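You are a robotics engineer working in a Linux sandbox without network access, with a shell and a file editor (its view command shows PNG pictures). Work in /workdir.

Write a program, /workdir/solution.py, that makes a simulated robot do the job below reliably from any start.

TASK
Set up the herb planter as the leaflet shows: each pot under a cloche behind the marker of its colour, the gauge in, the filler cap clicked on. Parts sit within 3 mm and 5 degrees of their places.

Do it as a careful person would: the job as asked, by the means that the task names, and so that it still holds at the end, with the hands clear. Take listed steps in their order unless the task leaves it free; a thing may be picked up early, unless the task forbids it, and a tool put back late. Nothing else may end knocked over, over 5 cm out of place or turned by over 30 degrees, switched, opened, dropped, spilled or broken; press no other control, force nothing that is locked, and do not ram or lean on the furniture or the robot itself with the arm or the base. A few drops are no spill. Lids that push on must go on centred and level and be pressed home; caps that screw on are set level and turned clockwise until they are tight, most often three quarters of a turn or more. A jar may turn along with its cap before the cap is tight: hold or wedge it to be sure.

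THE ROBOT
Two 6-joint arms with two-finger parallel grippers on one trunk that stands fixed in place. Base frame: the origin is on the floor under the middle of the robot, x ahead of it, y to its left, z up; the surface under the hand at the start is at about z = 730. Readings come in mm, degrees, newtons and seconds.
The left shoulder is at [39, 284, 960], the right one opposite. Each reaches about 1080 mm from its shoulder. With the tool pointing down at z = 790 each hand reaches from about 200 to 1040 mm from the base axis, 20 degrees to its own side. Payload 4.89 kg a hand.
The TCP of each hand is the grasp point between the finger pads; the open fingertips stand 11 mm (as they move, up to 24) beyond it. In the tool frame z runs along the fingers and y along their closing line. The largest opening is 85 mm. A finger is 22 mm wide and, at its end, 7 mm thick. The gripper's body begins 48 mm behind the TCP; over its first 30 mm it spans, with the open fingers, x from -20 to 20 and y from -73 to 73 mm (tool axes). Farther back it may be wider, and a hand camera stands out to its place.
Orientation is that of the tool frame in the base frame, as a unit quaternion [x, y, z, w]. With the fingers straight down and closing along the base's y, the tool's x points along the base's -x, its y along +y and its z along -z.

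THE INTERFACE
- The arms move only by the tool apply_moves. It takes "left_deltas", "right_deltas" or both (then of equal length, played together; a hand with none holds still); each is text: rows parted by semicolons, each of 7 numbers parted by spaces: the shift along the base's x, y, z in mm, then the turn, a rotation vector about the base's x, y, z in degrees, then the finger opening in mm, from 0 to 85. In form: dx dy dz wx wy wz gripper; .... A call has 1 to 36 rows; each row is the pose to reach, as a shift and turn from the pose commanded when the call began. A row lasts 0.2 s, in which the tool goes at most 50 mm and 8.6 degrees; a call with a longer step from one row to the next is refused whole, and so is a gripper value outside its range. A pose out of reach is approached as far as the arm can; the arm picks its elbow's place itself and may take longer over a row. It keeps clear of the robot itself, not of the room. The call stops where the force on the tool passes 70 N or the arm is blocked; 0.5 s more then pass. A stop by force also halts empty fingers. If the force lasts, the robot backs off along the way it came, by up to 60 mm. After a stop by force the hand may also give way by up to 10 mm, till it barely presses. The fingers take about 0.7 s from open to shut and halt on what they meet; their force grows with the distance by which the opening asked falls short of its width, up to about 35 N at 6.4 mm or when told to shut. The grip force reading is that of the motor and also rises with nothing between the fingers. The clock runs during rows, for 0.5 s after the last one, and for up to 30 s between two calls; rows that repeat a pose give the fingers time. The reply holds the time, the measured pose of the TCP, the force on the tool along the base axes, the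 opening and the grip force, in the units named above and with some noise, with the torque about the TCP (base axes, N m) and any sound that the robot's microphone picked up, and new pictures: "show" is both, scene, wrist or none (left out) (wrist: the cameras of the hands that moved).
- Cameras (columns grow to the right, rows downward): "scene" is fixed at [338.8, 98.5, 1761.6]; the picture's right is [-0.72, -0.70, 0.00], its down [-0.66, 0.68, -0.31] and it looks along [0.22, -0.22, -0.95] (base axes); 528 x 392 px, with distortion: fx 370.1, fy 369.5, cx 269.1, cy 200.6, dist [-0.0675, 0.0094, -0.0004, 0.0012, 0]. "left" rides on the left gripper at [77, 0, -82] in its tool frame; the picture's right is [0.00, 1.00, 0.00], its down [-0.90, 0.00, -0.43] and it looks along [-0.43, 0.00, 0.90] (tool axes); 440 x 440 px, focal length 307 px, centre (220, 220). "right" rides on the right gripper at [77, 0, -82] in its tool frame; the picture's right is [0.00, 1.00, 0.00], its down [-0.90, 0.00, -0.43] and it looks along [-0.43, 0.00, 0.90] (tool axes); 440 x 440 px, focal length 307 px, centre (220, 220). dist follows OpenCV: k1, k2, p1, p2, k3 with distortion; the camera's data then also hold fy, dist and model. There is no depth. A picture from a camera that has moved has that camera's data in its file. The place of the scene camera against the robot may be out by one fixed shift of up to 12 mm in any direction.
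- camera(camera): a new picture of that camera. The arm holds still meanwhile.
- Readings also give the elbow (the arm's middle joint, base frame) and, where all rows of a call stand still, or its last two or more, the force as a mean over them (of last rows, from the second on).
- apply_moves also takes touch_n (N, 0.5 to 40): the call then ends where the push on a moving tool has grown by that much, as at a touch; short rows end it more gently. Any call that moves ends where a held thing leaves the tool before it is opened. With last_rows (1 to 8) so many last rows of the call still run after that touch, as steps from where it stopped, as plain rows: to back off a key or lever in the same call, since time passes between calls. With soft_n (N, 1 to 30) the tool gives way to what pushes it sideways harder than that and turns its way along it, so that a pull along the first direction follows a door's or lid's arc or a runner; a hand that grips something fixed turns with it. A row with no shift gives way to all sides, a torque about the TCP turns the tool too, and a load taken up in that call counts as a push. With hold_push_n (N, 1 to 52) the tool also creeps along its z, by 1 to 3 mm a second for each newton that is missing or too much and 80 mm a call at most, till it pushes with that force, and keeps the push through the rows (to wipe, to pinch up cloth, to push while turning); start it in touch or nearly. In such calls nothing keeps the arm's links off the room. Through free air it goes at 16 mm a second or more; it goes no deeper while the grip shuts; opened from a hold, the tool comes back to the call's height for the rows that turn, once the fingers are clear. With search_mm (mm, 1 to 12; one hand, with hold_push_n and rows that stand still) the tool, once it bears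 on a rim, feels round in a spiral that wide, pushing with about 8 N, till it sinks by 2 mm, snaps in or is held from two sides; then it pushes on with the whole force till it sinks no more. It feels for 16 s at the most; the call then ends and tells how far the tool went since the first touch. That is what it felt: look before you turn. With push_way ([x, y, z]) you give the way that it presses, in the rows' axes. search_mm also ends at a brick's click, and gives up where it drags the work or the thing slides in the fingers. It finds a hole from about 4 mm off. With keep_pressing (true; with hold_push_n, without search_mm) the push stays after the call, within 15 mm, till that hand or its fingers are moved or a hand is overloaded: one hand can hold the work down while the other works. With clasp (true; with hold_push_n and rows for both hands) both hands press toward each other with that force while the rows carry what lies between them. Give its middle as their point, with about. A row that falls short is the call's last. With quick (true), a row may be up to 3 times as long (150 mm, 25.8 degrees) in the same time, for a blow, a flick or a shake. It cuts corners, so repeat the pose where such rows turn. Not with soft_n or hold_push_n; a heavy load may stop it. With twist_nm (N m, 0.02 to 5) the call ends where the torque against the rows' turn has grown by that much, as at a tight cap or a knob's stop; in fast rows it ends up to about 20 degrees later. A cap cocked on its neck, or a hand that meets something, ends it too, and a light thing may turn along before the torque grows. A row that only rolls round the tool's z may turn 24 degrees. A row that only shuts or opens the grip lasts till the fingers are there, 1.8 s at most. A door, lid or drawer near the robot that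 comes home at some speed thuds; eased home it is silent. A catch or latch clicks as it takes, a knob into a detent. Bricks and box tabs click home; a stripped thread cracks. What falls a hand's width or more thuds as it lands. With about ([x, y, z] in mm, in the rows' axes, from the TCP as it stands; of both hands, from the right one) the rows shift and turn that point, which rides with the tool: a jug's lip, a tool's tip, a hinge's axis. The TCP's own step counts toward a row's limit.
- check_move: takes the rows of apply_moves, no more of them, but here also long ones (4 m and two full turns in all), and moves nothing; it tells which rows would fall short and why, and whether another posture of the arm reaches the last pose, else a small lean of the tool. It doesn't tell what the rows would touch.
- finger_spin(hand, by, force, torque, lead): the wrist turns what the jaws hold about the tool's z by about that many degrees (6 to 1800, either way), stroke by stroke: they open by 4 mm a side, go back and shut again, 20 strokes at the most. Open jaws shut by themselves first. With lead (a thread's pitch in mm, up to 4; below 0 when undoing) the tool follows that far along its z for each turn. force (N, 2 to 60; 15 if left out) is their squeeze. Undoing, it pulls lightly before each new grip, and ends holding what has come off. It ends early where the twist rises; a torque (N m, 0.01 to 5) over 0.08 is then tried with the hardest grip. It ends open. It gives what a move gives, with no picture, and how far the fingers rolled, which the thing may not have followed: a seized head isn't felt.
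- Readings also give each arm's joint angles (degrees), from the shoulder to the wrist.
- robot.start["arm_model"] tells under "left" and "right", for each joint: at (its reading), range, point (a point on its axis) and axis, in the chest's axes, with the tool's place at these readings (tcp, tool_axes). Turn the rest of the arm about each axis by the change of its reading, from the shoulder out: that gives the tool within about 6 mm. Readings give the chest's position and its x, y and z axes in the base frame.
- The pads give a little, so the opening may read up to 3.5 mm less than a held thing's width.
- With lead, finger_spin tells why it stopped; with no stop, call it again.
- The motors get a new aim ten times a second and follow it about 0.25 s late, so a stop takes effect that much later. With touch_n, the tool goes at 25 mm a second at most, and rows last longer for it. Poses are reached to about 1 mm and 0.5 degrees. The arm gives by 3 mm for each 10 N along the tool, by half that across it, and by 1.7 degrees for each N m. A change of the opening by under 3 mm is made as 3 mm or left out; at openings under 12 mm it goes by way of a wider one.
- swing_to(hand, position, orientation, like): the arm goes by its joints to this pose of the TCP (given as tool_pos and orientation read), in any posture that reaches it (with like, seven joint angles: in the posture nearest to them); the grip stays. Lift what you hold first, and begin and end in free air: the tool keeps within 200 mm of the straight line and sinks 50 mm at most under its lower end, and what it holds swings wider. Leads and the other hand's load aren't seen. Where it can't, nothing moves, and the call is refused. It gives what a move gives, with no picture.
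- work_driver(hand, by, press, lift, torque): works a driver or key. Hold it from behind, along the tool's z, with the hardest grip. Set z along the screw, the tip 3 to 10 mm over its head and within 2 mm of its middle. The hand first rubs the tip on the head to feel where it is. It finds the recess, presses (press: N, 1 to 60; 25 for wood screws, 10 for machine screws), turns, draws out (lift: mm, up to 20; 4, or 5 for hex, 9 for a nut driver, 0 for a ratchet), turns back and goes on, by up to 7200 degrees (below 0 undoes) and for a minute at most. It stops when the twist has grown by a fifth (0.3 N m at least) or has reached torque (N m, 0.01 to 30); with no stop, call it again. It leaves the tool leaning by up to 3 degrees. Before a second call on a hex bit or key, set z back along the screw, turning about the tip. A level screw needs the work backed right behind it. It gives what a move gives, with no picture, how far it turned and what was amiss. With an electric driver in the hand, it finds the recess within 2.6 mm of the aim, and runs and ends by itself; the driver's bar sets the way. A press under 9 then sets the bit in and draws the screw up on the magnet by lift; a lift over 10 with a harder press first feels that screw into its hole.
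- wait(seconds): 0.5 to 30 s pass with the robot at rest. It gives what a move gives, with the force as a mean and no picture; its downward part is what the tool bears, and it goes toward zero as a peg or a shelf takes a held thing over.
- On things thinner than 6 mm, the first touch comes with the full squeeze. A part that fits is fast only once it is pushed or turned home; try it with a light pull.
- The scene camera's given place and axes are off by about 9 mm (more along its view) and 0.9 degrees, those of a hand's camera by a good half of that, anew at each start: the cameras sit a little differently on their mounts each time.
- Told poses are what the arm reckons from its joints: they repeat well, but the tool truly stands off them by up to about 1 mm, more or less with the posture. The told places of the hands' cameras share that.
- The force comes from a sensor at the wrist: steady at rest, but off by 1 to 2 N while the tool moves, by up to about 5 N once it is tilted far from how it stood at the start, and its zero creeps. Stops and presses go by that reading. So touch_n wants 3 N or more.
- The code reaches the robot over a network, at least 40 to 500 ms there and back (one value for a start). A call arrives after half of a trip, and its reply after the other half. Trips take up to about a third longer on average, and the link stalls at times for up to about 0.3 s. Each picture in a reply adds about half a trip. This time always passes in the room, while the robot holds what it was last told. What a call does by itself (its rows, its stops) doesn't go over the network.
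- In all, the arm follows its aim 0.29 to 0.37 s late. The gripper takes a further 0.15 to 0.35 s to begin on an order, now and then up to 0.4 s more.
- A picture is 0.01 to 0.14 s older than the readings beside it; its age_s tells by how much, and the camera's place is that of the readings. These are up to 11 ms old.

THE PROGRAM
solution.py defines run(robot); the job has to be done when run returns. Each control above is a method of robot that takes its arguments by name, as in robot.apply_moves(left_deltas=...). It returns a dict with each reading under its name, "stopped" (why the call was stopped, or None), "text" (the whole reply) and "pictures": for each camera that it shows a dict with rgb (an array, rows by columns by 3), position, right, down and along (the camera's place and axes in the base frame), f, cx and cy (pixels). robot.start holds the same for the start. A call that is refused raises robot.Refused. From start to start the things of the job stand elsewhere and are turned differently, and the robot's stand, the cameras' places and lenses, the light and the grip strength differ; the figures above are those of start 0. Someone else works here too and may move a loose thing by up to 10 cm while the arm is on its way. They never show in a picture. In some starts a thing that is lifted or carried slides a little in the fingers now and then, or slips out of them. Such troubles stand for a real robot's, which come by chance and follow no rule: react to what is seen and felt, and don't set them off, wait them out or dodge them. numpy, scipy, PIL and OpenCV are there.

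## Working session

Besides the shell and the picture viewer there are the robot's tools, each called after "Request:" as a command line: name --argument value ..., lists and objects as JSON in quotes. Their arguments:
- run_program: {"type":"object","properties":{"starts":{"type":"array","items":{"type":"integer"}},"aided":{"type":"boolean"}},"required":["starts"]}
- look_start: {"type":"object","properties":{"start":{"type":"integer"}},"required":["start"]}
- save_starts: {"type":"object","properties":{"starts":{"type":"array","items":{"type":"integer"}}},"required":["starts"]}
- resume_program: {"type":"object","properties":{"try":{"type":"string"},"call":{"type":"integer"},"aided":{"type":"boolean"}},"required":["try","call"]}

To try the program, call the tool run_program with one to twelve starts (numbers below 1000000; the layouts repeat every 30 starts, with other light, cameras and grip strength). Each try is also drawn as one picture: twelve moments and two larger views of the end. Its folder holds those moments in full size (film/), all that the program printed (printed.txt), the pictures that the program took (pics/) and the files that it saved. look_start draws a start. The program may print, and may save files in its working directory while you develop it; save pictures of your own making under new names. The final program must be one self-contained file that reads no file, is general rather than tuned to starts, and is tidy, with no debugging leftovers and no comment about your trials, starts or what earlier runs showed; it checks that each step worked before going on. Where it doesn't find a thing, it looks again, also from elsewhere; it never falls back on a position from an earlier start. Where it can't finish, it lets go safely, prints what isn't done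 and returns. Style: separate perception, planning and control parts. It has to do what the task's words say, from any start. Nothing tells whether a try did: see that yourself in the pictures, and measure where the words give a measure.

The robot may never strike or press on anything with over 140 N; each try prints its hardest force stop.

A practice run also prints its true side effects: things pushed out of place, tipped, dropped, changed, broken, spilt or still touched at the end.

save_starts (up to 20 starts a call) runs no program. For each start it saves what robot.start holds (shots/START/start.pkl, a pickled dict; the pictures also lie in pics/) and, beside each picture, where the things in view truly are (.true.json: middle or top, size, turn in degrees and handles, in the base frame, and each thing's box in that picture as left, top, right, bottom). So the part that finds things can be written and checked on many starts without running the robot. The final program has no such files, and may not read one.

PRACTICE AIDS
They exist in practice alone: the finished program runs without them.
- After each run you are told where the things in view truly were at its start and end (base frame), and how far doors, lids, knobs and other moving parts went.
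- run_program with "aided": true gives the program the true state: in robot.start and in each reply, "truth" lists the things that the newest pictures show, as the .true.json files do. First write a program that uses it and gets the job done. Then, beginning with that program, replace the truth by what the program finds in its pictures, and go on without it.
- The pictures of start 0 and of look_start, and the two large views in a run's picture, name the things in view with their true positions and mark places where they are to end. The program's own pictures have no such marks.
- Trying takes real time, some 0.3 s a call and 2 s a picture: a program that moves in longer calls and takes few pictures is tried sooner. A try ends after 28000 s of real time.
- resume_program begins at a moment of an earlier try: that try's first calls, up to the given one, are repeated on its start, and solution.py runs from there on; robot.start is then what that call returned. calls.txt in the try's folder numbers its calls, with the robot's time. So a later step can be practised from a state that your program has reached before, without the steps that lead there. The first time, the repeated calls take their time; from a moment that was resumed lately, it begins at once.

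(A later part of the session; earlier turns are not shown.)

```bash
cd /workdir && cat dev/src/30_scene.py dev/src/40_kin.py
```

```text
# =============================================================================
# Perception: the things on the table
# =============================================================================

WORK_CENTRE, WORK_REACH = (650.0, -170.0), 780.0
SEAT_TOLERANCE = 2.5


@dataclass
class Hold:
    """A thing in the fingers."""
    thing: Thing
    posture: Posture        # the one whose grip the fingers have
    home: np.ndarray        # where it can be set down again
    taken: np.ndarray       # the tool's pose in the thing's frame when the fingers shut
    grasp: np.ndarray       # the same now
    bias: np.ndarray = field(default_factory=shift)     # what the picture was off by while the pose was known


class Scene:
    """What is known of the table and the parts."""

    def __init__(self):
        self.trough = Thing("the trough", TROUGH, "beige")
        self.deck = Thing("the deck", DECK, "grey", shift(z=TROUGH_HEIGHT + DECK_PLATE))
        self.cap = Thing("the filler cap", CAP, "teal", shift(*NECK))
        self.pots = [Thing(f"the {colour} pot", POT, colour) for colour in HERB_COLOURS]
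        self.markers = [Thing(f"the {colour} marker", MARKER, colour) for colour in HERB_COLOURS]
        self.gauge = Thing("the gauge", GAUGE, "white", shift(*SOCKET, SOCKET_TOP - GAUGE.entry))
        self.cloches = [Thing(f"cloche {number}", CLOCHE, "green") for number in (1, 2, 3)]
        self.chart = Chart(WORK_CENTRE, WORK_REACH, 5.0)
        self.table = self.leaflet = None    # their outlines on the table's level
        self.fixtures = {}                  # points on the boards' edges, the racks and the stand
        self.arrange(HERB_COLOURS)

    def arrange(self, colours):
        """Gives the herbs their places, in this order toward the filler end."""
        for things in (self.pots, self.markers):
            things.sort(key=lambda thing: colours.index(thing.colour))
        for x, pot, marker, cloche in zip(HOLE_X, self.pots, self.markers, self.cloches):
            pot.place = shift(x, HOLE_Y, -POT.entry)
            marker.place = shift(x, RAIL_Y, RAIL_TOP - MARKER.entry)
            cloche.place = shift(x, HOLE_Y, 0)

    @property
    def parts(self):
        """What goes onto the deck, in the order of the leaflet."""
        return [self.cap, *self.pots, *self.markers, self.gauge, *self.cloches]

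    @property
    def things(self):
        return [self.trough, self.deck, *self.parts]

    def others(self, thing):
        return [other for other in self.things if other.name != thing.name and other.pose is not None]

    def obstacles(self, thing):
        """Points on all other things."""
        return np.vstack([np.zeros((1, 3)), *self.fixtures.values(),
                          *(other.points(other.kind.bulk) for other in self.others(thing))])

    def base_of(self, thing):
        return self.trough if thing.kind is DECK else self.deck

    def seat(self, thing):
        return self.base_of(thing).pose @ thing.place

    def ground_levels(self, thing):
        """The heights on which a thing may rest."""
        if thing.kind is TROUGH:
            return [TABLE_Z]
        if thing.done:
            return [thing.pose[2, 3] - thing.posture.rest]
        if thing.kind.holder and not thing.handled:
            return [BOARD_Z]
        if thing.kind is DECK:
            return [BOARD_Z, TABLE_Z + TROUGH_HEIGHT - DECK_LIP]
        return [BOARD_Z, TABLE_Z] + ([self.deck.pose[2, 3]] if self.deck.done else [])

    def note(self, thing, pose, posture):
        """Notes how a thing rests; what is built together with it moves along."""
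        if thing.kind.large and thing.done and self.deck.done:
            change = pose @ inv(thing.pose)
            for other in self.others(thing):
                if other.done:
                    other.pose = change @ other.pose
        thing.pose, thing.posture, thing.last_seen = pose, posture, None
        if thing.kind.holder and not thing.handled:
            self.fixtures[thing.name] = thing.points(thing.kind.holder)

    def lose(self, thing, point):
        """Notes that a thing has to be sought, first near this point. The planter is kept where it was."""
        thing.last_seen = point
        if not (thing.kind.large and thing.done):
            thing.pose, thing.done = None, False

    # ---- shapes ----

    def edges(self, thing, eye):
        if thing.kind is TROUGH:
            return trough_edges(eye)
        if thing.kind is not DECK:
            return part_edges(thing, eye)
        riders = [(part, inv(self.deck.pose) @ part.pose) for part in self.parts if part.done]
        groups = deck_edges(eye, thing.done)
        for part, pose in riders:
            if part.kind in (CAP, POT):
                groups += [edges.moved(pose).where(slice(None, None, 3))
                           for edges in part_edges(part, apply(inv(pose), eye))]
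        for part, pose in riders:
            groups = [edges.unhidden(eye, part.kind.solids, pose) for edges in groups]
        return groups

    def shape(self, thing):
        """A thing's edges as a function of the eye, less what the things around it hide."""
        screens = [other for other in self.others(thing)
                   if not other.kind.large and not (other.done and thing.kind is DECK)
                   and distance(other.pose, thing.pose) < (260 if thing.kind.large else 130)]

        def edges_from(eye):
            groups = self.edges(thing, eye)
            for screen in screens:
                groups = [edges.unhidden(eye, screen.kind.solids, inv(thing.pose) @ screen.pose) for edges in groups]
            return groups
        return edges_from

    # ---- things at rest ----

    def fit(self, thing, views, reach=8.0):
        """Fits a thing that rests at about its pose."""
        shape, guess, level = self.shape(thing), thing.pose, inv(thing.posture.frame)
        yaw = 5.0 if thing.posture.symmetry else 0.01
        if thing.kind is DECK and not thing.done:
            return fit_shape(shape, views, guess, (8, 8, 3, 0.5, 0.5, yaw), reach)
        grounds = self.ground_levels(thing)
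        if len(grounds) > 1 and views[-1].camera.calibrated:
            guess = fit_shape(shape, views, guess, (8, 8, 4, 0.01, 0.01, yaw), reach, level).pose
            foot = (guess @ level)[2, 3] - thing.posture.rest
            guess = shift(z=min((ground - foot for ground in grounds), key=abs)) @ guess
        return fit_shape(shape, views, guess, (8, 8, 0.01, 0.01, 0.01, yaw), reach, level)

    def measure(self, thing, views):
        """Measures a thing where it was last seen; tells whether it is there."""
        fit = self.fit(thing, views)
        if fit.good:
            self.note(thing, fit.pose, thing.posture)
        return fit.good or (thing.done and fit.glimpsed and distance(fit.pose, thing.pose) < 2.0)

    def is_there(self, thing, view):
        fit = self.fit(thing, [view])
        return fit.glimpsed and distance(fit.pose, thing.pose) < (5.0 if thing.kind.large else 3.0)

    def follow(self, thing, views):
        """Measures a thing at or near where it was; tells whether it has kept its place. It may be lost."""
        before = thing.pose
        if self.measure(thing, views):
            return distance(thing.pose, before) < 5.0
        if not self.find(thing, views[-1:], origin(before), 130):
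            self.lose(thing, origin(before))
        return False

    def follow_neighbours(self, thing, view):
        """Measures the loose things around a thing, as far as the view shows them."""
        for other in self.others(thing):
            if (other.kind in (CAP, POT, CLOCHE) and not other.done and distance(other.pose, thing.pose) < 200
                    and view.shows(other.points(other.kind.bulk)).mean() > 0.8 and not self.measure(other, [view])):
                self.find(other, [view], origin(other.pose), 130)

    def in_seat(self, thing, views):
        """Tells whether a part shows in its seat, and notes it there if so."""
        seat, upright = self.seat(thing), thing.kind.upright
        shape = self.shape(replace(thing, pose=seat, posture=upright, done=True))
        if thing.kind is DECK:
            # Only in the trough does the deck lie level at this height, even if it has pushed the trough along.
            fit = fit_shape(shape, views, seat, (8, 8, 2, 1, 1, 5), 14)
            seat = shift(*fit.pose[:2, 3], seat[2, 3]) @ turn(z=yaw_of(fit.pose))
        else:
            height, yaw = 2.0 if len(views) > 1 else 0.01, 5.0 if upright.symmetry else 0.01
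            fit = fit_shape(shape, views, seat, (8, 8, height, 0.01, 0.01, yaw))
        angle = norm(rotvec(inv(seat) @ fit.pose))
        if not fit.good or distance(fit.pose, seat) > SEAT_TOLERANCE or angle > (1.2 if thing.kind is DECK else 4.0):
            return False
        self.base_of(thing).pose = seat @ inv(thing.place)
        self.note(thing, seat, upright)
        thing.done = True
        return True

    # ---- finding ----

    def take_stock(self, views):
        """Maps the table and the leaflet, and seeks all things that are missing."""
        if self.table is None:
            green = self.chart.share(views, [view.mask("table") for view in views], TABLE_Z)
            self.table = self.chart.largest_patch(green > 0.1)
        for thing in self.things:
            if self.table is not None and thing.lost:
                self.find(thing, views)
            if self.leaflet is None and self.trough.pose is not None:
                paper = [binary_fill_holes(view.mask("white") & ~self.trough_pixels(view)) for view in views]
                self.leaflet = self.chart.largest_patch(self.chart.share(views, paper, TABLE_Z) > 0.4)

    def note_boards(self, views, centre):
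        """Notes the boards' edges around the centre: where their wood meets the table."""
        chart, z = Chart(centre, 300, 3.0), BOARD_Z - 4
        wood, table = (broad(chart.share(views, [view.mask(colour) for view in views], z) > 0.4)
                       for colour in ("wood", "table"))
        rows, columns = np.nonzero(wood & cv2.dilate(table, np.ones((7, 7), np.uint8)))
        self.fixtures["the boards"] = np.c_[chart.point(columns, rows), np.full(len(rows), z)]

    def trough_pixels(self, view):
        return view.silhouette([apply(self.trough.pose, TROUGH.pieces[0].corners)], 5)

    def plausible(self, thing):
        """Whether a thing may rest at its pose: on the table, off the leaflet's pictures and not in another's place."""
        point = origin(thing.level_frame)
        if depth_within(self.table, point) < 50:
            return False
        if thing.kind is not TROUGH and self.leaflet is not None and depth_within(self.leaflet, point) > -15:
            return False
        if thing.kind.large:
            return True
        on_deck = point[2] - thing.posture.rest > BOARD_Z + 20
        if self.deck.done and on_deck != (depth_within(self.deck.points(DECK.bulk[:1]), point) > 0):
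            return False
        return all(norm((other.points(other.kind.bulk) - point)[:, :2], axis=1).min() > 13
                   for other in self.others(thing) if not other.kind.large and other.kind is not MARKER)

    def guesses(self, thing, views, centre, reach):
        """Yields the likely ways in which a thing rests near the centre, each with a score."""
        for posture in thing.kind.postures[:None if thing.handled else 1]:
            trial = replace(thing, posture=posture)
            for ground in self.ground_levels(trial)[:None if thing.handled else 1]:
                found = [(replace(trial, pose=frame @ posture.frame), score)
                         for frame, score in itertools.islice(seek(thing, posture, views, centre, reach, ground), 40)]
                yield from [entry for entry in found if self.plausible(entry[0])][:4]

    def headings(self, thing, views):
        """The two ways to turn a lying thing in which the most of its edges show."""
        def matched(trial):
            matches = [match_shape(view, self.shape(trial), trial.pose, 3) for view in views]
            return sum((abs(match.errors(trial.pose)) < 2.0).sum() for match in matches)

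        trials = [replace(thing, pose=thing.level_frame @ turn(z=spin) @ thing.posture.frame)
                  for spin in range(0, 360, 6)]
        best = max(trials, key=matched)
        return [best, trials[trials.index(best) - len(trials) // 2]]

    def find(self, thing, views, centre=WORK_CENTRE, reach=WORK_REACH):
        """Seeks a thing within reach of the centre; tells whether it was found."""
        rated = []
        for guess, score in self.guesses(thing, views, centre, reach):
            section = apply(guess.level_frame, guess.posture.section[0])
            nearest = sorted(views, key=lambda view: norm(view.eye - section[0]) - 500 * view.shows(section).mean())[:2]
            together = all(view.camera.calibrated for view in nearest)
            for trial in self.headings(guess, nearest) if guess.posture.lying else [guess]:
                for group in [nearest] if together else [[view] for view in nearest]:
                    fit = self.fit(trial, group, 14 if thing.kind.large else 5)
                    if fit.good:
                        rated.append((score + 2 * fit.share + 0.3 * np.log(fit.count), fit.pose, guess.posture))
        if rated:
            self.note(thing, *max(rated, key=lambda entry: entry[0])[1:])
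        return bool(rated)

    def room(self, views):
        """For each cell of the chart, the distance to whatever is neither bare table nor the trough."""
        bare, seen, covered = (np.zeros((self.chart.size,) * 2, bool) for _ in range(3))
        for view in views:
            trough = self.trough_pixels(view)
            bare |= self.chart.draw(view, view.mask("table") & ~trough, TABLE_Z) > 0.5
            seen |= self.chart.draw(view, view.unhidden & ~trough, TABLE_Z) > 0.5
            covered |= self.chart.draw(view, trough, TABLE_Z) > 0.5
        free = cv2.medianBlur((bare | (covered & ~seen)).astype(np.uint8), 3)
        columns, rows = np.clip(self.chart.cells(self.obstacles(self.trough)), 0, self.chart.size - 1).astype(int).T
        free[rows, columns] = 0
        inside, outside = (cv2.distanceTransform(mask, cv2.DIST_L2, 5) for mask in (free, 1 - free))
        return self.chart.cell * (inside - outside)

    # ---- things in the hand ----

    def fit_held(self, hold, view, leeway, may_have_slid=False):
        guess = view.tool @ inv(hold.taken) @ inv(hold.bias)
        shape = self.shape(replace(hold.thing, pose=guess, posture=hold.posture))
        pivot = inv(hold.posture.frame) @ shift(*hold.posture.grip)
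        if may_have_slid:
            guess = seek_slide(shape, view, guess, -pivot[:3, 2])
        return fit_shape(shape, [view], guess, leeway, 3.0 if may_have_slid else 8.0, pivot)

    def learn_grasp(self, hold, view):
        """Takes from the picture how a thing sits in the fingers."""
        leeway = (3, 1, 3, 1, 3, 0.5) if hold.thing.kind.large else (2, 0.3, 2, 0.3, 2, 0.01)
        fit = self.fit_held(hold, view, leeway)
        if fit.shows:
            hold.taken = hold.grasp = inv(fit.pose) @ view.tool

    def learn_bias(self, hold, view):
        """Notes how a thing shows in the fingers while its pose is still known."""
        fit = self.fit_held(hold, view, (2, 0.3, 1, 0.3, 0.5, 0.01))
        if fit.shows:
            hold.bias = inv(fit.pose) @ view.tool @ inv(hold.taken)

    def follow_held(self, hold, view):
        """Notes how far a thing has slid in the fingers since they shut, and what it hides."""
        fit = self.fit_held(hold, view, (0.4, 0.2, 2, 0.1, 0.5, 0.01), may_have_slid=True)
        if fit.shows:
            grasp = inv(fit.pose @ hold.bias) @ view.tool
            hold.grasp = grasp if distance(grasp, hold.taken) > 0.8 else hold.taken
        view.load = hold.thing.kind.solids, view.tool @ inv(hold.grasp)
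# =============================================================================
# Planning
# =============================================================================

class Kinematics:
    """Tells in which posture an arm reaches a pose, from the robot's model of it."""
    MARGIN = np.array([8.0, 8.0, 12.0, 8.0, 8.0, 6.0])

    def __init__(self, start, side):
        model = start["arm_model"][side]
        chest = shift(*start["chest position"])
        chest[:3, :3] = np.array(start["chest axes"]).T
        self.used = [i for i, axis in enumerate(model["axis"]) if any(axis)]
        self.axes = unit(np.array(model["axis"])[self.used] @ chest[:3, :3].T)
        self.points = apply(chest, np.array(model["point"])[self.used])
        self.home = np.array(model["at"])[self.used]
        limits = np.array(model["range"])[self.used]
        self.low, self.high = limits[:, 0] + self.MARGIN, limits[:, 1] - self.MARGIN
        tool = shift(*model["tcp"])
        tool[:3, :3] = np.array(model["tool_axes"]).T
        self.tool = chest @ tool
        self.base = self.points[0]

    def _forward(self, angles):
        pose, axes, points = np.eye(4), [], []
        for axis, point, angle in zip(self.axes, self.points, angles - self.home):
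            axes.append(pose[:3, :3] @ axis)
            points.append(apply(pose, point))
            joint = turn(*(axis * angle))
            joint[:3, 3] = point - joint[:3, :3] @ point
            pose = pose @ joint
        return pose @ self.tool, np.array(axes), np.array(points)

    def solve(self, target):
        """The joint angles for this pose of the TCP, or None where it is out of easy reach."""
        angles = self.home.copy()
        for _ in range(25):
            pose, axes, points = self._forward(angles)
            error = np.r_[target[:3, 3] - pose[:3, 3], 200 * np.cross(pose[:3, 2], target[:3, 2])]
            if norm(error) < 0.5:
                roll = rotvec(target @ inv(pose)) @ axes[5]
                angles[5] = wrap(angles[5] + roll)
                return angles if self.low[5] <= angles[5] <= self.high[5] else None
            spin = axes[:5] - np.outer(axes[:5] @ pose[:3, 2], pose[:3, 2])
            slopes = np.c_[np.cross(axes[:5], pose[:3, 3] - points[:5]), 200 * spin].T
            change = np.degrees(np.linalg.solve(slopes.T @ slopes + 25 * np.eye(5), slopes.T @ error))
            change /= max(1.0, abs(change).max() / 25)
            moved = np.clip(angles[:5] + change, self.low[:5], self.high[:5])
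            if abs(moved - angles[:5]).max() < 0.002:
                break
            angles[:5] = moved
        return None

    def heading(self, point):
        """The direction in which the arm points to reach this point."""
        return np.degrees(np.arctan2(point[1] - self.base[1], point[0] - self.base[0]))
```

```bash
cd /workdir && cat dev/src/50_plan.py dev/src/60_arm.py
```

```text
SIDE_SIGN = {"left": 1.0, "right": -1.0}
TRAVEL_Z = 930.0        # the empty hand passes over everything at this height of the TCP
TROUGH_LIFT = 18.0
LEANS = (0, -7, -14, -21, -28, 14)
DRAG_WAY = 60.0
HAND_OVER_WAY = 70.0    # how far the hands go along their fingers to meet and to part
WORK_SITE = (420.0, -20.0)


def park_pose(side):
    return shift(420, 570 * SIDE_SIGN[side], 1020) @ DOWN


def survey_poses(side, round_number):
    """Four poses from which a hand sees its half of the table; each round gives other ones."""
    ahead, aside = ((0, 0), (90, -90), (-60, 110))[round_number % 3]
    inner, outer = (-40, 230) if side == "left" else (-310, -590)
    stations = [(350, outer, 0), (650, outer, -12), (630, inner, -12), (350, inner, 0)]
    return [shift(x + ahead, y + aside, 1070) @ turn(y=pitch) @ DOWN for x, y, pitch in stations]


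def facing_pose(point, distance, pitch):
    """The pose at which a hand's camera sees a point from the robot's side, clear of the fingers."""
    tool = turn(y=pitch) @ DOWN
    camera = tool @ MOUNT @ turn(x=8)
    return shift(*(point - distance * camera[:3, 2] - origin(camera))) @ tool


def overview_pose(thing, grasp):
    """From where a thing and its neighbours are seen first; a marker that stands is seen from the side."""
    if thing.kind is TROUGH:
        return at_height(thing.pose @ shift(y=-grasp[1, 3]) @ grasp, TRAVEL_Z + 30)
    if thing.kind is MARKER and (thing.posture.on_edge or not thing.fallen):
        return at_height(thing.level_frame @ turn(z=-55) @ thing.posture.frame @ grasp, TRAVEL_Z - 40)
    return at_height(thing.pose @ grasp, max(TRAVEL_Z, (thing.pose @ grasp)[2, 3] + 70))


def hovering_pose(kinematics, point, height, roll):
    """The pose of a hand that points down at a point from this height over it, rolled so far from the arm's way."""
    return shift(*point) @ shift(z=height) @ turn(z=kinematics.heading(point) + roll) @ DOWN


def within_reach(kinematics, pose):
    """The pose, drawn toward the arm's base as far as it takes to reach it."""
    inward = unit((kinematics.base - origin(pose)) * [1, 1, 0])
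    trials = (shift(*(way * inward)) @ pose for way in range(0, 300, 15))
    return next((trial for trial in trials if kinematics.solve(trial) is not None), pose)


def clearance(tool, gap, obstacles):
    """How far the hand at this pose stays from the obstacles."""
    local = apply(inv(tool), obstacles)
    local = local[norm(local - [0, 0, -50], axis=1) < 170][:, None]
    boxes = hand_boxes(gap)
    return norm(np.maximum(np.maximum(boxes[:, 0] - local, local - boxes[:, 1]), 0), axis=2).min(initial=99)


def standing_near(obstacles, point):
    """The obstacles around a point, filled downward: a hand that is clear of them can also come down from above."""
    near = obstacles[norm((obstacles - point)[:, :2], axis=1) < 260]
    filled = np.vstack([near - depth * UP for depth in range(0, 50, 6)])
    return filled[filled[:, 2] > TABLE_Z]


def hand_cost(kinematics, tool, gap, obstacles):
    """Lower for a hand pose with more room and a wrist nearer to the middle of its range."""
    room = clearance(tool, gap, obstacles)
    roll = wrap(yaw_of(tool @ DOWN) - kinematics.heading(origin(tool)))
    return np.inf if room < 1.5 else 3 * max(0.0, 12 - room) + 0.03 * abs(roll)


def cheapest_in_reach(options):
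    """Of options that are each a cost, an arm's kinematics, its poses and a result, the best result in reach."""
    for cost, kinematics, poses, result in sorted(options, key=lambda option: option[0]):
        if cost < np.inf and all(kinematics.solve(pose) is not None for pose in poses):
            return result
    return None


def carry_height(kind, obstacles):
    """The height of an upright thing's frame at which it passes over the obstacles."""
    return max(obstacles[:, 2].max(), BOARD_Z + 60) + 22 + kind.upright.rest


def grasp_pose(posture, flip, lean):
    """The tool's pose in the frame of a part that it holds, leaning about its closing line."""
    contact = 5.0
    rise = contact + 0.7 * PAD_HALF * abs(np.sin(np.radians(lean)))
    return (inv(posture.frame) @ shift(*posture.grip) @ shift(z=rise) @ turn(z=flip) @ turn(y=lean)
            @ shift(z=tip_reach(posture.width) - contact) @ DOWN)


def grasps(posture, leans):
    """Yields the ways to hold a part, each with its lean. A lying part's top is left free for the other hand."""
    for flip, lean in itertools.product((0, 180) if posture.symmetry else (0,), leans):
        grasp = grasp_pose(posture, flip, lean)
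        if not posture.lying or posture.on_edge or grasp[2, 2] > -0.08:
            yield grasp, lean


@dataclass
class Grip:
    spin: float         # the turn of the thing's frame, within its symmetry, that the grasp refers to
    grasp: np.ndarray
    opening: float


def plan_grip(kinematics, thing, obstacles, goal=None):
    """How this arm takes a thing, such that it also reaches the goal, if one is given; None if it cannot."""
    posture = thing.posture
    spins = [0] if thing.kind is MARKER else np.arange(0, 360, posture.symmetry or 15)
    lift = 55.0 if thing.kind is TROUGH else max(55.0, carry_height(thing.kind, obstacles) - thing.pose[2, 3])
    obstacles = standing_near(obstacles, origin(thing.pose))
    options = []
    for spin, (grasp, lean), spare in itertools.product(spins, grasps(posture, LEANS), (24, 12, 6)):
        grip = Grip(spin, grasp, min(FULL_OPENING, posture.width + spare))
        tool = thing.pose @ turn(z=spin) @ grasp
        poses = [tool, shift(z=lift) @ tool] + ([] if goal is None else [goal @ turn(z=spin) @ grasp])
        cost = hand_cost(kinematics, tool, grip.opening, obstacles) + 0.5 * abs(lean) + 0.05 * (24 - spare) ** 2
        options.append((cost, kinematics, poses, grip))
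    return cheapest_in_reach(options)


def plan_drag(kinematics, thing, obstacles):
    """The pose of the shut fingers on a thing that is hemmed in, and the way to drag it into the open. Or None."""
    middle = origin(thing.level_frame)
    way = max(ring(DRAG_WAY, count=12),
              key=lambda way: sum(norm((obstacles - middle - share * way)[:, :2], axis=1).min() for share in (0.5, 1)))
    obstacles, options = standing_near(obstacles, middle), []
    for yaw, lean in itertools.product(range(0, 360, 15), LEANS):
        tool = shift(*middle) @ turn(z=yaw) @ turn(y=lean) @ shift(z=tip_reach(0)) @ DOWN
        poses = [tool, shift(*way) @ tool, at_height(tool, TRAVEL_Z)]
        cost = sum(hand_cost(kinematics, pose, 0, obstacles) for pose in poses[:2]) + 2 * abs(lean)
        options.append((cost, kinematics, poses, (tool, way)))
    return cheapest_in_reach(options)


def plan_spin(kinematics, hold, seat, obstacles):
    """The turn about its axis with which a held thing best goes into its seat; None if the arm cannot."""
    posture = hold.posture
    lift = carry_height(hold.thing.kind, obstacles) - seat[2, 3]
    options = []
    for spin in range(0, 360, posture.symmetry or 15):
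        tool = seat @ turn(z=spin) @ hold.grasp
        cost = hand_cost(kinematics, tool, release_opening(posture), obstacles)
        options.append((cost + 30 * bool(posture.symmetry and spin), kinematics, [tool, shift(z=lift) @ tool], spin))
    return cheapest_in_reach(options)


def release_opening(posture):
    return max(14.0, posture.width + 9)


def resting_pose(posture, grasp, point):
    """The pose in which a hand that faces ahead sets a part onto the table at this point."""
    pose = shift(*point[:2], TABLE_Z + posture.rest) @ posture.frame
    return pose @ inv(posture.frame) @ turn(z=-yaw_of(pose @ grasp @ DOWN)) @ posture.frame


def crossing_grips(hold, posture):
    """The grips in this posture whose fingers close across those that hold a part and stay clear of them."""
    points = apply(hold.grasp, hand_points(hold.posture.width))
    for leans in ((0,), (-14, 14)):
        grips = [Grip(spin, grasp, posture.width + 12) for spin in (0, 180) for grasp, _ in grasps(posture, leans)]
        clear = [grip for grip in grips if clearance(turn(z=grip.spin) @ grip.grasp, grip.opening, points) > 1.5]
        if clear:
            break
    return clear


def plan_meeting(giver, taker, hold, posture, planter, obstacles):
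    """The pose of a held part and the grip for handing it over: the tools make a V over a bare spot. Or None."""
    spots = [np.r_[planter[:2, 3] + offset, TRAVEL_Z]
             for offset in itertools.product((130, 170, 210), (-120, -60, 0, 60, 120))]
    spot = max(spots, key=lambda spot: min(90, norm((obstacles - spot)[:, :2], axis=1).min()) - 0.05 * abs(spot[1]))
    options = []
    for grip, heading in itertools.product(crossing_grips(hold, posture), (0, -20, 20, -40, 40)):
        giving, taking = hold.grasp, turn(z=grip.spin) @ grip.grasp
        apart = apply(turn(z=heading), unit(giver.base - taker.base))
        axes = unit(np.array([-giving[:3, 2] - taking[:3, 2], taking[:3, 2] - giving[:3, 2]]))
        pose = np.eye(4)
        pose[:3, :3] = Rotation.align_vectors([UP, apart], axes)[0].as_matrix()
        pose[:3, 3] = spot - apply(pose, origin(giving))
        postures = [arm.solve(pose @ grasp @ shift(z=-back))
                    for arm, grasp in ((giver, giving), (taker, taking)) for back in (0, HAND_OVER_WAY)]
        if all(angles is not None for angles in postures):
            options.append((abs(heading) + 0.2 * max(abs(angles[5]) for angles in postures), pose, grip))
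    return min(options, key=lambda option: option[0])[1:] if options else None


class TroughPlanner:
    """Finds a free place for the trough, square in front of the robot, and a way to it over the bare table."""

    def __init__(self, chart, room):
        self.chart, self.room = chart, room
        self.outline = resample(planter_outline(0), 25.0)[0]

    def crowding(self, state, wanted):
        """How far the trough at this x, y and yaw falls short of the wanted room."""
        points = apply(shift(*state[:2]) @ turn(z=state[2]), self.outline)
        columns, rows = np.clip(self.chart.cells(points).round(), 0, self.chart.size - 1).astype(int).T
        return max(0.0, wanted - self.room[rows, columns].min())

    def site(self, arms):
        """The pose of the site, with the deck's rail toward the robot."""
        states = itertools.product(np.arange(320, 700, 10), np.arange(-200, 120, 20), [-90])
        for state in sorted(states, key=lambda s: 20 * self.crowding(s, 65) + norm(np.subtract(s[:2], WORK_SITE))):
            pose = shift(*state[:2], TABLE_Z) @ turn(z=state[2])
            ends = [at_height(shift(*apply(pose, (x, 0, 0))) @ DOWN, z)
                    for x in (-HALF_LENGTH, HALF_LENGTH) for z in (TROUGH_HEIGHT + TABLE_Z, 1000)]
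            if all(kinematics.solve(end) is not None for kinematics in arms for end in ends):
                return pose if self.crowding(state, 10) == 0 else None
        return None

    def route(self, kinematics, start, site, grasp):
        """The trough's poses along the way with the most room, or None where the arm cannot follow any."""
        first = np.r_[start[:2, 3], yaw_of(start)]
        options = []
        for turning in wrap(yaw_of(site) - first[2], 180) + np.array([-180, 0, 180]):
            last = np.r_[site[:2, 3], first[2] + turning]
            for back, aside, share in itertools.product((0, 40, 80), (-60, -30, 0, 30, 60), (0, 0.25, 0.5, 0.75, 1)):
                loose = first + (-back, aside, share * turning)
                for bend in (0, 0.5, 1):
                    drawn = np.array([last[0], loose[1], loose[2] + bend * (last[2] - loose[2])])
                    states = [first, loose, drawn, last]
                    way = np.vstack([np.linspace(a, b, 6)[1:] for a, b in zip(states, states[1:])])
                    cost = (sum(self.crowding(state, 45) ** 2 for state in way)
                            + 2 * abs(turning) + norm(np.diff(states, axis=0)[:, :2], axis=1).sum())
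                    poses = [shift(x, y, TABLE_Z + TROUGH_LIFT) @ turn(z=yaw) for x, y, yaw in states[1:]]
                    options.append((cost, kinematics, [pose @ grasp for pose in poses], poses))
        return cheapest_in_reach(options)
# =============================================================================
# Control: the arms
# =============================================================================

class Setback(Exception):
    """A step did not go as it should; the message tells how."""


class Arm:
    """One arm with its gripper and camera."""
    TOUCH_N = 4.0

    def __init__(self, robot, side):
        self.robot, self.side = robot, side
        self.kinematics = Kinematics(robot.start, side)
        self.opening = FULL_OPENING
        self.hold = None
        self.snaps = 0
        self._read(robot.start)
        picture = robot.start["pictures"][side]
        self.camera = Camera(apply(inv(self.pose), picture["position"]))
        seek_fingers(View(picture, self.camera, self.gap))

    def _read(self, reply):
        self.pose = shift(*reply[self.side + "_tool_pos"])
        self.pose[:3, :3] = Rotation.from_quat(reply[self.side + "_orientation"]).as_matrix()
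        self.gap = float(reply[self.side + "_finger_gap"])
        self.force = np.array(reply.get(self.side + "_mean force", reply[self.side + "_contact_force"]), float)
        self.joints = np.array(reply[self.side + "_joint angles"], float)[self.kinematics.used]
        self.snaps += "snap" in str(reply.get("heard", ""))
        return reply

    @property
    def held_pose(self):
        return self.pose @ inv(self.hold.grasp)

    @property
    def has_lost_hold(self):
        return self.hold is not None and self.gap < 0.5 * self.hold.posture.width

    def send(self, rows, **options):
        """Plays rows of a shift and a turn; tells whether a touch ended them."""
        text = "; ".join(" ".join("%.3f" % value for value in (*row, self.opening)) for row in rows)
        try:
            stopped = self._read(self.robot.apply_moves(**{self.side + "_deltas": text}, **options))["stopped"]
        except self.robot.Refused as refusal:
            raise Setback(f"a move was refused: {refusal}") from refusal
        if self.has_lost_hold or (stopped and "left the tool" in stopped):
            raise Setback("it slipped out of the fingers")
        if stopped and not options:
            raise Setback(stopped)
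        return bool(stopped)

    def look(self):
        return View(self.robot.camera(camera=self.side)["pictures"][self.side], self.camera, self.gap)

    def move(self, target, step=40.0):
        """Goes to a pose in a straight line, rolling the way that the wrist allows."""
        start = self.pose
        travel = origin(target) - origin(start)
        yaw = wrap(yaw_of(target @ inv(start)))
        goal = self.kinematics.solve(target) if abs(yaw) > 45 else None
        if goal is not None:
            swing = (goal[0] - self.joints[0]) * self.kinematics.axes[0][2]
            roll = (goal[5] - self.joints[5]) * np.sign(self.kinematics.axes[5][2])
            yaw += 360 * round((swing + roll - yaw) / 360)
        lean = rotvec(turn(z=-yaw) @ target @ inv(start))
        count = int(np.ceil(1.3 * max(norm(travel) / step, (abs(yaw) + norm(lean)) / min(8.0, step / 4), 0.1)))
        shares = np.interp(np.arange(1, count + 1) / count, (0, 0.15, 0.85, 1), (0, 0.06, 0.94, 1))
        done = 0.0
        for begin in range(0, count, 20):
            base = turn(z=done * yaw) @ turn(*(done * lean))
            rows = [np.r_[(share - done) * travel, rotvec(turn(z=share * yaw) @ turn(*(share * lean)) @ inv(base))]
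                    for share in shares[begin:begin + 20]]
            done = shares[begin:begin + 20][-1]
            self.send(rows + rows[-1:] * int(done == 1.0))

    def is_at(self, target, tolerance):
        return distance(target, self.pose) < tolerance and norm(rotvec(target @ inv(self.pose))) < tolerance

    def travel(self, target, height=TRAVEL_Z, step=40.0):
        """Goes to a pose by way of this height at least."""
        rise, over = (at_height(pose, max(height, pose[2, 3])) for pose in (self.pose, target))
        for pose in (rise, over, target):
            if not self.is_at(pose, 2.0):
                self.move(pose, step)

    def rise(self):
        if self.pose[2, 3] < TRAVEL_Z - 2:
            self.move(at_height(self.pose, TRAVEL_Z))

    def look_from(self, pose, height=TRAVEL_Z):
        """Looks with the empty hand from this pose, or from as near to it as the arm reaches."""
        if self.pose[2, 3] < height - 2:
            self.move(at_height(self.pose, height))
        self.opening = FULL_OPENING
        self.travel(within_reach(self.kinematics, pose), height)
        if self.gap < FULL_OPENING - 2:
            self.grip(FULL_OPENING)
        return self.look()

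    def settle(self, target):
        """Goes to a pose close by and takes out what the arm misses it by."""
        for _ in range(3):
            if not self.is_at(target, 0.25):
                self.move(target, step=15.0)

    def slide(self, travel, step=10.0, **options):
        """Shifts the tool from where it is commanded to be; tells whether a touch ended that."""
        count = max(1, int(np.ceil(norm(travel) / step)))
        for begin in range(0, count, 34):
            rows = [np.r_[np.multiply(travel, (k + 1) / count), 0, 0, 0] for k in range(min(34, count - begin))]
            if self.send(rows + rows[-1:], **options):
                return True
        return False

    def lower(self, depth, step, force=TOUCH_N):
        """Goes straight down; tells whether a touch ended that."""
        return self.slide((0, 0, -depth), step, touch_n=force)

    def feel_way_down(self, push):
        """Feels round for the way into a seat, and pushes into it."""
        self.send([np.zeros(6)] * 3, hold_push_n=push, search_mm=4.0, push_way=[0, 0, -1])

    def grip(self, opening):
        self.opening = float(np.clip(opening, 0, FULL_OPENING))
        self.send([np.zeros(6)] * 3)

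    def let_go(self):
        """Opens the fingers a little and draws them off the thing."""
        posture, self.hold = self.hold.posture, None
        self.grip(release_opening(posture))
        self.slide(25 * UP, 6.0)
        self.slide(50 * UP, 25.0)

    def park(self):
        if not self.is_at(park_pose(self.side), 5.0):
            self.rise()
            self.opening = FULL_OPENING
            self.travel(park_pose(self.side))


class Arms:
    """Both arms. While one of them works, the other waits aside."""

    def __init__(self, robot):
        self.both = [Arm(robot, side) for side in SIDE_SIGN]
        self.working = self.both[0]

    def __iter__(self):
        return iter(self.both)

    def other(self, arm):
        return self.both[1 - self.both.index(arm)]

    def by_nearness(self, point):
        return sorted(self.both, key=lambda arm: norm((arm.kinematics.base - point)[:2]))

    def use(self, arm):
        self.other(arm).park()
        self.working = arm
        return arm
```

```bash
cd /workdir && cat dev/src/65_lookout.py dev/src/68_handling.py dev/src/70_job.py
```

```text
# =============================================================================
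# Control: looking around
# =============================================================================

class Lookout:
    """Moves the empty hands to where their cameras see what has to be known."""

    def __init__(self, arms, scene):
        self.arms, self.scene = arms, scene
        self.surveys = 0

    def survey(self):
        """Looks over the whole table, from other places each time, for all that is missing."""
        views = []
        for arm in self.arms:
            self.arms.use(arm)
            own = [arm.look_from(pose) for pose in survey_poses(arm.side, self.surveys)]
            if self.surveys == 0:
                arm.camera.balance(own)
            views += own
        self.surveys += 1
        self.scene.take_stock(views)
        return views

    def study_leaflet(self, views):
        """Takes the order of the herbs from the leaflet's view from above; tells whether these views led to it."""
        for view in views:
            panel = leaflet_panel(view)
            if panel is not None:
                middle = view.on_plane(np.argwhere(panel).mean(0)[::-1], TABLE_Z + 40)
                arm = self.arms.use(self.arms.by_nearness(middle)[0])
                colours = read_leaflet(arm.look_from(facing_pose(middle, 330, -15))) or read_leaflet(view)
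                if colours:
                    self.scene.arrange(colours)
                    return True
        return False

    def follow(self, thing, views):
        """Measures a thing in new views; tells whether it has kept its place."""
        kept = self.scene.follow(thing, views)
        if thing.lost:
            raise Setback(f"{thing.name} is not where it was")
        return kept

    def calibrate(self, arm):
        """Calibrates an arm's camera on the deck, which it sees from three sides."""
        if arm.camera.calibrated:
            return
        deck = self.scene.deck
        self.arms.use(arm)
        poses = [hovering_pose(arm.kinematics, origin(deck.pose), 150, roll) for roll in (-85, 85, 0)]
        views = [arm.look_from(pose, pose[2, 3] if index else TRAVEL_Z) for index, pose in enumerate(poses)]
        self.follow(deck, views[-1:])
        before = arm.camera.offset
        if calibrate(views, self.scene.shape(deck), deck.pose) < 0.7:
            arm.camera.offset = before
            raise Setback("the views of the deck do not agree")
        arm.camera.calibrated = True
        self.scene.measure(deck, views)

    def measure_trough(self, arm):
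        """Measures the trough in views of both its ends."""
        trough = self.scene.trough
        square = min((trough.pose @ turn(z=spin) for spin in (-90, 90)), key=lambda pose: abs(yaw_of(pose)))
        self.follow(trough, [arm.look_from(at_height(square @ shift(y=y) @ DOWN, TRAVEL_Z)) for y in (-70, 70)])

    def look_twice(self, arm, point, height, rolls):
        self.arms.use(arm)
        return [arm.look_from(hovering_pose(arm.kinematics, point, height, roll)) for roll in rolls]

    def search(self, thing):
        """Seeks a lost thing, first around where it was last seen, then all over the table."""
        scene = self.scene
        if thing.last_seen is not None:
            centre = np.r_[thing.last_seen[:2], TABLE_Z]
            views = self.look_twice(self.arms.by_nearness(centre)[0], centre, 240, (-50, 50))
            scene.note_boards(views, centre)
            if scene.find(thing, views, centre, 250):
                return
        if thing.handled and thing.place is not None and self.inspect(thing):
            return
        self.survey()
        if thing.lost:
            raise Setback(f"{thing.name} is nowhere to be seen")

    def inspect(self, thing):
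        """Looks at a part's seat from two sides; tells whether it sits there."""
        scene = self.scene
        point = np.r_[scene.seat(thing)[:2, 3], TABLE_Z]
        views = self.look_twice(self.arms.by_nearness(point)[0], point, 220, (-60, 60))
        if thing.kind is not DECK:
            self.follow(scene.deck, views)
        return scene.in_seat(thing, views)
# =============================================================================
# Control: taking parts and putting them in
# =============================================================================

class Picker:
    """Gets a part into a hand, held as it is needed upright."""

    def __init__(self, arms, scene, lookout):
        self.arms, self.scene, self.lookout = arms, scene, lookout

    def choose_arm(self, thing, goal=None):
        obstacles = self.scene.obstacles(thing)
        for arm in self.arms.by_nearness(origin(thing.pose)):
            if plan_grip(arm.kinematics, thing, obstacles, goal) is not None:
                return arm
        self.make_room(thing)
        raise Setback("no hand can get at it")

    def make_room(self, thing):
        """Prepares the next try at a thing: it is sought anew, and first dragged into the open if it lies."""
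        middle = origin(thing.level_frame)
        for arm in self.arms.by_nearness(middle) if thing.posture.lying else ():
            plan = plan_drag(arm.kinematics, thing, self.scene.obstacles(thing))
            if plan is not None:
                tool, way = plan
                self.arms.use(arm).rise()
                arm.grip(0)
                arm.travel(shift(z=40) @ tool)
                if arm.lower(45, 2.0):
                    arm.slide(way, 4.0, hold_push_n=3.0, push_way=[0, 0, -1])
                break
        self.scene.lose(thing, middle)

    def aim(self, arm, thing, goal):
        """Brings the open hand over a thing, measures it from there and returns the grasp."""
        scene, views = self.scene, []
        for _ in range(6):
            grip = plan_grip(arm.kinematics, thing, scene.obstacles(thing), goal)
            if grip is None:
                raise Setback("the hand cannot get at it")
            thing.pose = thing.pose @ turn(z=grip.spin)
            above = shift(z=55) @ thing.pose @ grip.grasp
            if views:
                arm.opening = grip.opening
                arm.travel(above, TRAVEL_Z if norm((origin(above) - origin(arm.pose))[:2]) > 30 else above[2, 3])
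                views.append(arm.look())
            else:
                views.append(arm.look_from(overview_pose(thing, grip.grasp)))
            if not self.lookout.follow(thing, views[-2:]):
                views = views[-1:]
            elif len(views) > 1:
                return grip.grasp
            scene.follow_neighbours(thing, views[-1])
        raise Setback("it does not stay in one place")

    def reach_down(self, arm, thing, target):
        """Lowers the open fingers around a thing. Where they have to reach the ground, they feel for it."""
        posture = thing.posture
        arm.settle(at_height(target, arm.pose[2, 3]))
        to_ground = posture.rest + posture.grip[2] < 2.5
        if arm.lower(arm.pose[2, 3] - target[2, 3] - 8 * to_ground, 4.0):
            raise Setback("a finger met something on the way down")
        if to_ground and arm.lower(16, 1.0):
            closing = tip_reach(posture.width) - tip_reach(arm.gap)
            target = at_height(target, arm.pose[2, 3] + closing + posture.rest + posture.grip[2])
        arm.settle(target)
        if not posture.lying and not self.scene.is_there(thing, arm.look()):
            raise Setback("it is not between the fingers")

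    def shut(self, arm, thing, posture, pose):
        """Shuts the fingers on a thing at this pose, which they centre between them."""
        opening = arm.opening
        arm.grip(0)
        gap = arm.gap
        if not max(1.0, posture.width - 3.5) < gap < posture.width + 2.0:
            arm.grip(opening)
            raise Setback(f"the fingers shut to {gap:.0f} mm")
        local = inv(arm.pose) @ pose
        off_centre = apply(local @ inv(posture.frame), posture.grip)[1]
        grasp = inv(shift(y=-off_centre) @ local)
        arm.hold = Hold(thing, posture, pose, grasp, grasp)
        thing.pose, thing.done, thing.handled = None, False, True

    def push_flat(self, arm, thing):
        """Pushes a thing that stands on its edge between the open fingers over to the side with more room."""
        obstacles = self.scene.obstacles(thing)
        way = max((side * 40 * thing.level_frame[:3, 1] for side in (-1, 1)),
                  key=lambda way: clearance(shift(*way) @ arm.pose, arm.gap, obstacles))
        arm.slide(way, 4.0, touch_n=arm.TOUCH_N)
        self.scene.lose(thing, origin(thing.level_frame))

    def pick(self, arm, thing, goal=None):
        self.arms.use(arm)
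        grasp = self.aim(arm, thing, goal)
        try:
            self.reach_down(arm, thing, thing.pose @ grasp)
            if thing.posture.on_edge:
                self.push_flat(arm, thing)
                raise Setback("it stood on its edge and was pushed flat")
            self.shut(arm, thing, thing.posture, thing.pose)
        except Setback:
            if not thing.lost:
                self.make_room(thing)
            raise
        if thing.kind.large:
            self.scene.learn_grasp(arm.hold, arm.look())
        else:
            self.scene.learn_bias(arm.hold, arm.look())

    def fetch(self, thing, goal=None):
        """Lifts a part and returns the arm that then holds it."""
        arm = self.choose_arm(thing, goal)
        self.lookout.calibrate(arm)
        if thing.kind is DECK and not thing.handled:
            self.lookout.measure_trough(self.arms.use(arm))
        self.pick(arm, thing, goal)
        arm.slide(34 * UP, 5.0)
        postures = thing.kind.postures
        for posture in postures[:postures.index(thing.posture)][::-1]:
            arm = self.hand_over(arm, posture)
        return arm

    def hand_over(self, giver, posture):
        """Has the other hand take a fallen part by the grip of this posture; returns that hand's arm."""
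        scene, taker, hold = self.scene, self.arms.other(giver), giver.hold
        meeting = plan_meeting(giver.kinematics, taker.kinematics, hold, posture, scene.trough.pose,
                               scene.obstacles(hold.thing))
        if meeting is None:
            raise Setback("the hands cannot meet")
        pose, grip = meeting
        giver.travel(pose @ hold.grasp, step=30.0)
        scene.follow_held(hold, giver.look())
        pose = giver.held_pose @ turn(z=grip.spin)
        target = pose @ grip.grasp
        taker.opening = grip.opening
        taker.travel(target @ shift(z=-HAND_OVER_WAY))
        taker.settle(target @ shift(z=-HAND_OVER_WAY))
        try:
            if taker.slide(HAND_OVER_WAY * target[:3, 2], 3.0, touch_n=taker.TOUCH_N):
                raise Setback("a finger of the other hand met something")
            taker.settle(target)
            self.shut(taker, hold.thing, posture, pose)
        except Setback:
            taker.slide(-HAND_OVER_WAY * target[:3, 2])
            taker.park()
            raise
        taker.hold.home = resting_pose(posture, grip.grasp, origin(pose))
        giver.hold = None
        giver.grip(release_opening(hold.posture))
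        giver.slide(-HAND_OVER_WAY * giver.pose[:3, 2], 6.0)
        self.arms.use(taker)
        scene.learn_grasp(taker.hold, taker.look())
        return taker

    def free_hand(self, arm):
        """Leaves an arm empty and clear of the things: what it holds goes back to where it came from."""
        hold = arm.hold
        if hold is not None:
            try:
                if not arm.has_lost_hold:
                    self.set_down(arm)
            except Setback as setback:
                print(f"{hold.thing.name}: {setback}")
            self.scene.lose(hold.thing, origin(arm.held_pose))
            arm.let_go()
        arm.rise()

    def set_down(self, arm):
        hold = arm.hold
        lift = TROUGH_LIFT if hold.thing.kind is TROUGH else 34.0
        above = shift(z=lift) @ hold.home @ hold.grasp
        arm.travel(above, above[2, 3] if hold.thing.kind is TROUGH else TRAVEL_Z + 40, 25.0)
        arm.settle(above)
        arm.lower(lift + 2, 1.5)


class Insertion:
    """Brings the part that an arm holds into its seat."""
    TRIES = 4
    PUSH_N = 10.0

    def __init__(self, arm, scene, lookout):
        self.arm, self.scene, self.lookout = arm, scene, lookout
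        self.hold, self.thing = arm.hold, arm.hold.thing
        obstacles = scene.obstacles(self.thing)
        self.spin = plan_spin(arm.kinematics, self.hold, scene.seat(self.thing), obstacles)
        if self.spin is None:
            raise Setback("the hand cannot get at its seat")
        self.high = carry_height(self.thing.kind, obstacles) - self.seat[2, 3]

    @property
    def seat(self):
        return self.scene.seat(self.thing) @ turn(z=self.spin)

    @property
    def offset(self):
        """Where the part is, in its seat's frame."""
        return origin(inv(self.seat) @ self.arm.held_pose)

    def tool_over(self, height, behind=0.0):
        """The tool's pose with the part at this height over its seat, and so far behind it."""
        return shift(*(behind * self.scene.seat(self.thing)[:3, 1])) @ self.seat @ shift(z=height) @ self.hold.grasp

    def go(self, pose, step=25.0):
        self.arm.travel(pose, self.tool_over(self.high)[2, 3], step)

    def watch(self):
        """Measures the part in the fingers and what it goes into; tells whether that has kept its place."""
        view = self.arm.look()
        self.scene.follow_held(self.hold, view)
        return self.lookout.follow(self.scene.base_of(self.thing), [view])

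    def line_up(self):
        """Brings the part to just over its seat; tells whether it is there. The deck would hide its seat."""
        arm, entry = self.arm, self.thing.kind.entry
        if self.thing.kind is DECK:
            self.go(self.tool_over(self.high + 40, behind=115) @ shift(x=-90))
            if not self.watch():
                return False
        self.go(self.tool_over(self.high))
        if self.thing.kind is not DECK and not self.watch():
            return False
        arm.move(self.tool_over(entry + 9), 15.0)
        if self.thing.kind is not DECK and not self.watch():
            return False
        arm.settle(self.tool_over(entry + 3))
        return True

    def sink(self):
        """Lowers the part till it bears; tells whether that is in its seat."""
        arm, kind = self.arm, self.thing.kind
        bears = (arm.lower(8, 1.0) or (self.offset[2] > 6 and arm.lower(self.offset[2] - 4, 2.5))
                 or arm.lower(self.offset[2] + 10, 1.0))
        if bears and 2.2 < self.offset[2] < kind.entry - 1.5:
            arm.lower(self.offset[2] + 3, 1.0, self.PUSH_N)
        elif bears and self.offset[2] > 2.2 and kind is not CLOCHE:
            arm.feel_way_down(self.PUSH_N)
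        if not bears or (kind is not DECK and not self.watch()):
            return False
        return self.offset[2] < 0.4 * kind.entry and norm(self.offset[:2]) < (2.0 if kind is CLOCHE else 5.0)

    def run(self):
        if self.thing.kind is not DECK:
            self.go(self.tool_over(self.high, behind=110))
        for _ in range(self.TRIES):
            if self.line_up() and self.sink():
                self.arm.let_go()
                return
        raise Setback("it does not go into its seat")
# =============================================================================
# Control: the job
# =============================================================================

class Job:
    """The leaflet's steps, each tried again where its check fails."""
    TRIES = 6

    def __init__(self, robot):
        self.arms = Arms(robot)
        self.scene = Scene()
        self.lookout = Lookout(self.arms, self.scene)
        self.picker = Picker(self.arms, self.scene, self.lookout)
        self.survey_views = None

    @property
    def cap_clicked(self):
        return any(arm.snaps for arm in self.arms)

    def run(self):
        scene = self.scene
        for _ in range(3):
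            self.survey_views = self.lookout.survey()
            if self.lookout.study_leaflet(self.survey_views):
                break
        else:
            print("The leaflet could not be read; the pots are only matched to their markers.")
        if not (self.attempt(scene.trough, self.draw_trough) and self.attempt(scene.deck, self.install)):
            return
        for _ in range(2):
            for part in scene.parts:
                if not part.done and (part.kind is not CLOCHE or scene.pots[scene.cloches.index(part)].done):
                    self.attempt(part, self.install)
            self.attempt(scene.deck, self.review)
            if all(part.done for part in scene.parts):
                return

    def attempt(self, thing, step):
        for _ in range(self.TRIES):
            try:
                for needed in (self.scene.base_of(thing), thing):
                    if needed.lost:
                        self.lookout.search(needed)
                step(thing)
                return True
            except Setback as setback:
                print(f"{thing.name}: {setback}")
                for arm in self.arms:
                    self.picker.free_hand(arm)
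        return False

    def finish(self):
        for arm in self.arms:
            self.picker.free_hand(arm)
        for arm in self.arms:
            arm.park()

    def report(self):
        missing = [f"{thing.name} is not in its place" for thing in self.scene.things if not thing.done]
        missing += [] if self.cap_clicked else ["the filler cap was not heard to click on"]
        print(f"Not done: {'; '.join(missing)}." if missing else "The planter is set up.")

    # ---- the steps ----

    def draw_trough(self, trough):
        """Carries the trough, low over the table, to where both arms reach all of it."""
        views, self.survey_views = self.survey_views or self.lookout.survey(), None
        planner = TroughPlanner(self.scene.chart, self.scene.room(views))
        site = planner.site([arm.kinematics for arm in self.arms])
        if site is None:
            raise Setback("there is no free place for it")
        arm = self.picker.choose_arm(trough)
        self.picker.pick(arm, trough)
        route = planner.route(arm.kinematics, arm.hold.home, site, arm.hold.grasp)
        if route is None:
            raise Setback("the arm cannot carry it to a free place")
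        arm.slide(TROUGH_LIFT * UP, 5.0)
        for pose in route:
            arm.move(pose @ arm.hold.grasp, 25.0)
        arm.lower(TROUGH_LIFT + 1, 2.0)
        arm.let_go()
        self.scene.note(trough, site, TROUGH.upright)
        self.lookout.measure_trough(arm)
        if distance(trough.pose, site) > 25:
            raise Setback("it has not come to its place")
        trough.done = True

    def install(self, thing):
        """Takes a part, puts it into its seat and checks that it sits there."""
        scene = self.scene
        if scene.deck.done:
            for arm in self.arms:
                self.lookout.calibrate(arm)
        if not thing.done:
            arm = self.picker.fetch(thing, scene.seat(thing) if thing.kind is DECK else None)
            Insertion(arm, scene, self.lookout).run()
            self.check(arm, thing)
        if thing is scene.cap and not self.cap_clicked:
            self.press_cap()

    def check(self, arm, thing):
        """Looks whether a part that has just been let go sits in its seat."""
        scene = self.scene
        scene.lose(thing, origin(scene.seat(thing)))
        view = arm.look_from(at_height(arm.pose, max(TRAVEL_Z, arm.pose[2, 3])))
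        if thing.kind is not DECK:
            self.lookout.follow(scene.deck, [view])
        if not (scene.in_seat(thing, [view]) or self.lookout.inspect(thing)):
            raise Setback("it does not sit in its seat")

    def press_cap(self):
        """Presses on the cap with the shut fingers till it snaps on."""
        cap = self.scene.cap
        arm = self.arms.use(self.arms.working)
        self.lookout.follow(self.scene.deck, [arm.look_from(hovering_pose(arm.kinematics, origin(cap.pose), 140, 0))])
        arm.grip(0)
        above = hovering_pose(arm.kinematics, origin(cap.pose), CAP_TOP + tip_reach(0) + 7, 0)
        arm.travel(above)
        arm.settle(above)
        unloaded = arm.force[2]
        arm.lower(12, 1.0)
        pushed = 0.0
        while not self.cap_clicked and arm.force[2] - unloaded < 52 and pushed < 24:
            arm.slide(-3 * UP, 1.0)
            pushed += 3
        arm.slide((pushed + 45) * UP, 8.0)
        if not self.cap_clicked:
            raise Setback("it did not snap on")

    def review(self, deck):
        """Looks over the whole planter; a part that is not seen in its seat has to be put in again."""
        scene, arm = self.scene, self.arms.working
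        views = [arm.look_from(hovering_pose(arm.kinematics, apply(deck.pose, (x, 0, 0)), 190, 0)) for x in (-70, 70)]
        self.lookout.follow(deck, views)
        for part in scene.parts:
            if part.done and not (scene.in_seat(part, views) or self.lookout.inspect(part)):
                scene.lose(part, origin(part.pose))


def run(robot):
    job = Job(robot)
    try:
        job.run()
    except Setback as setback:
        print(f"Stopped early: {setback}")
    try:
        job.finish()
    except Setback as setback:
        print(f"The hands could not be cleared: {setback}")
    job.report()
```

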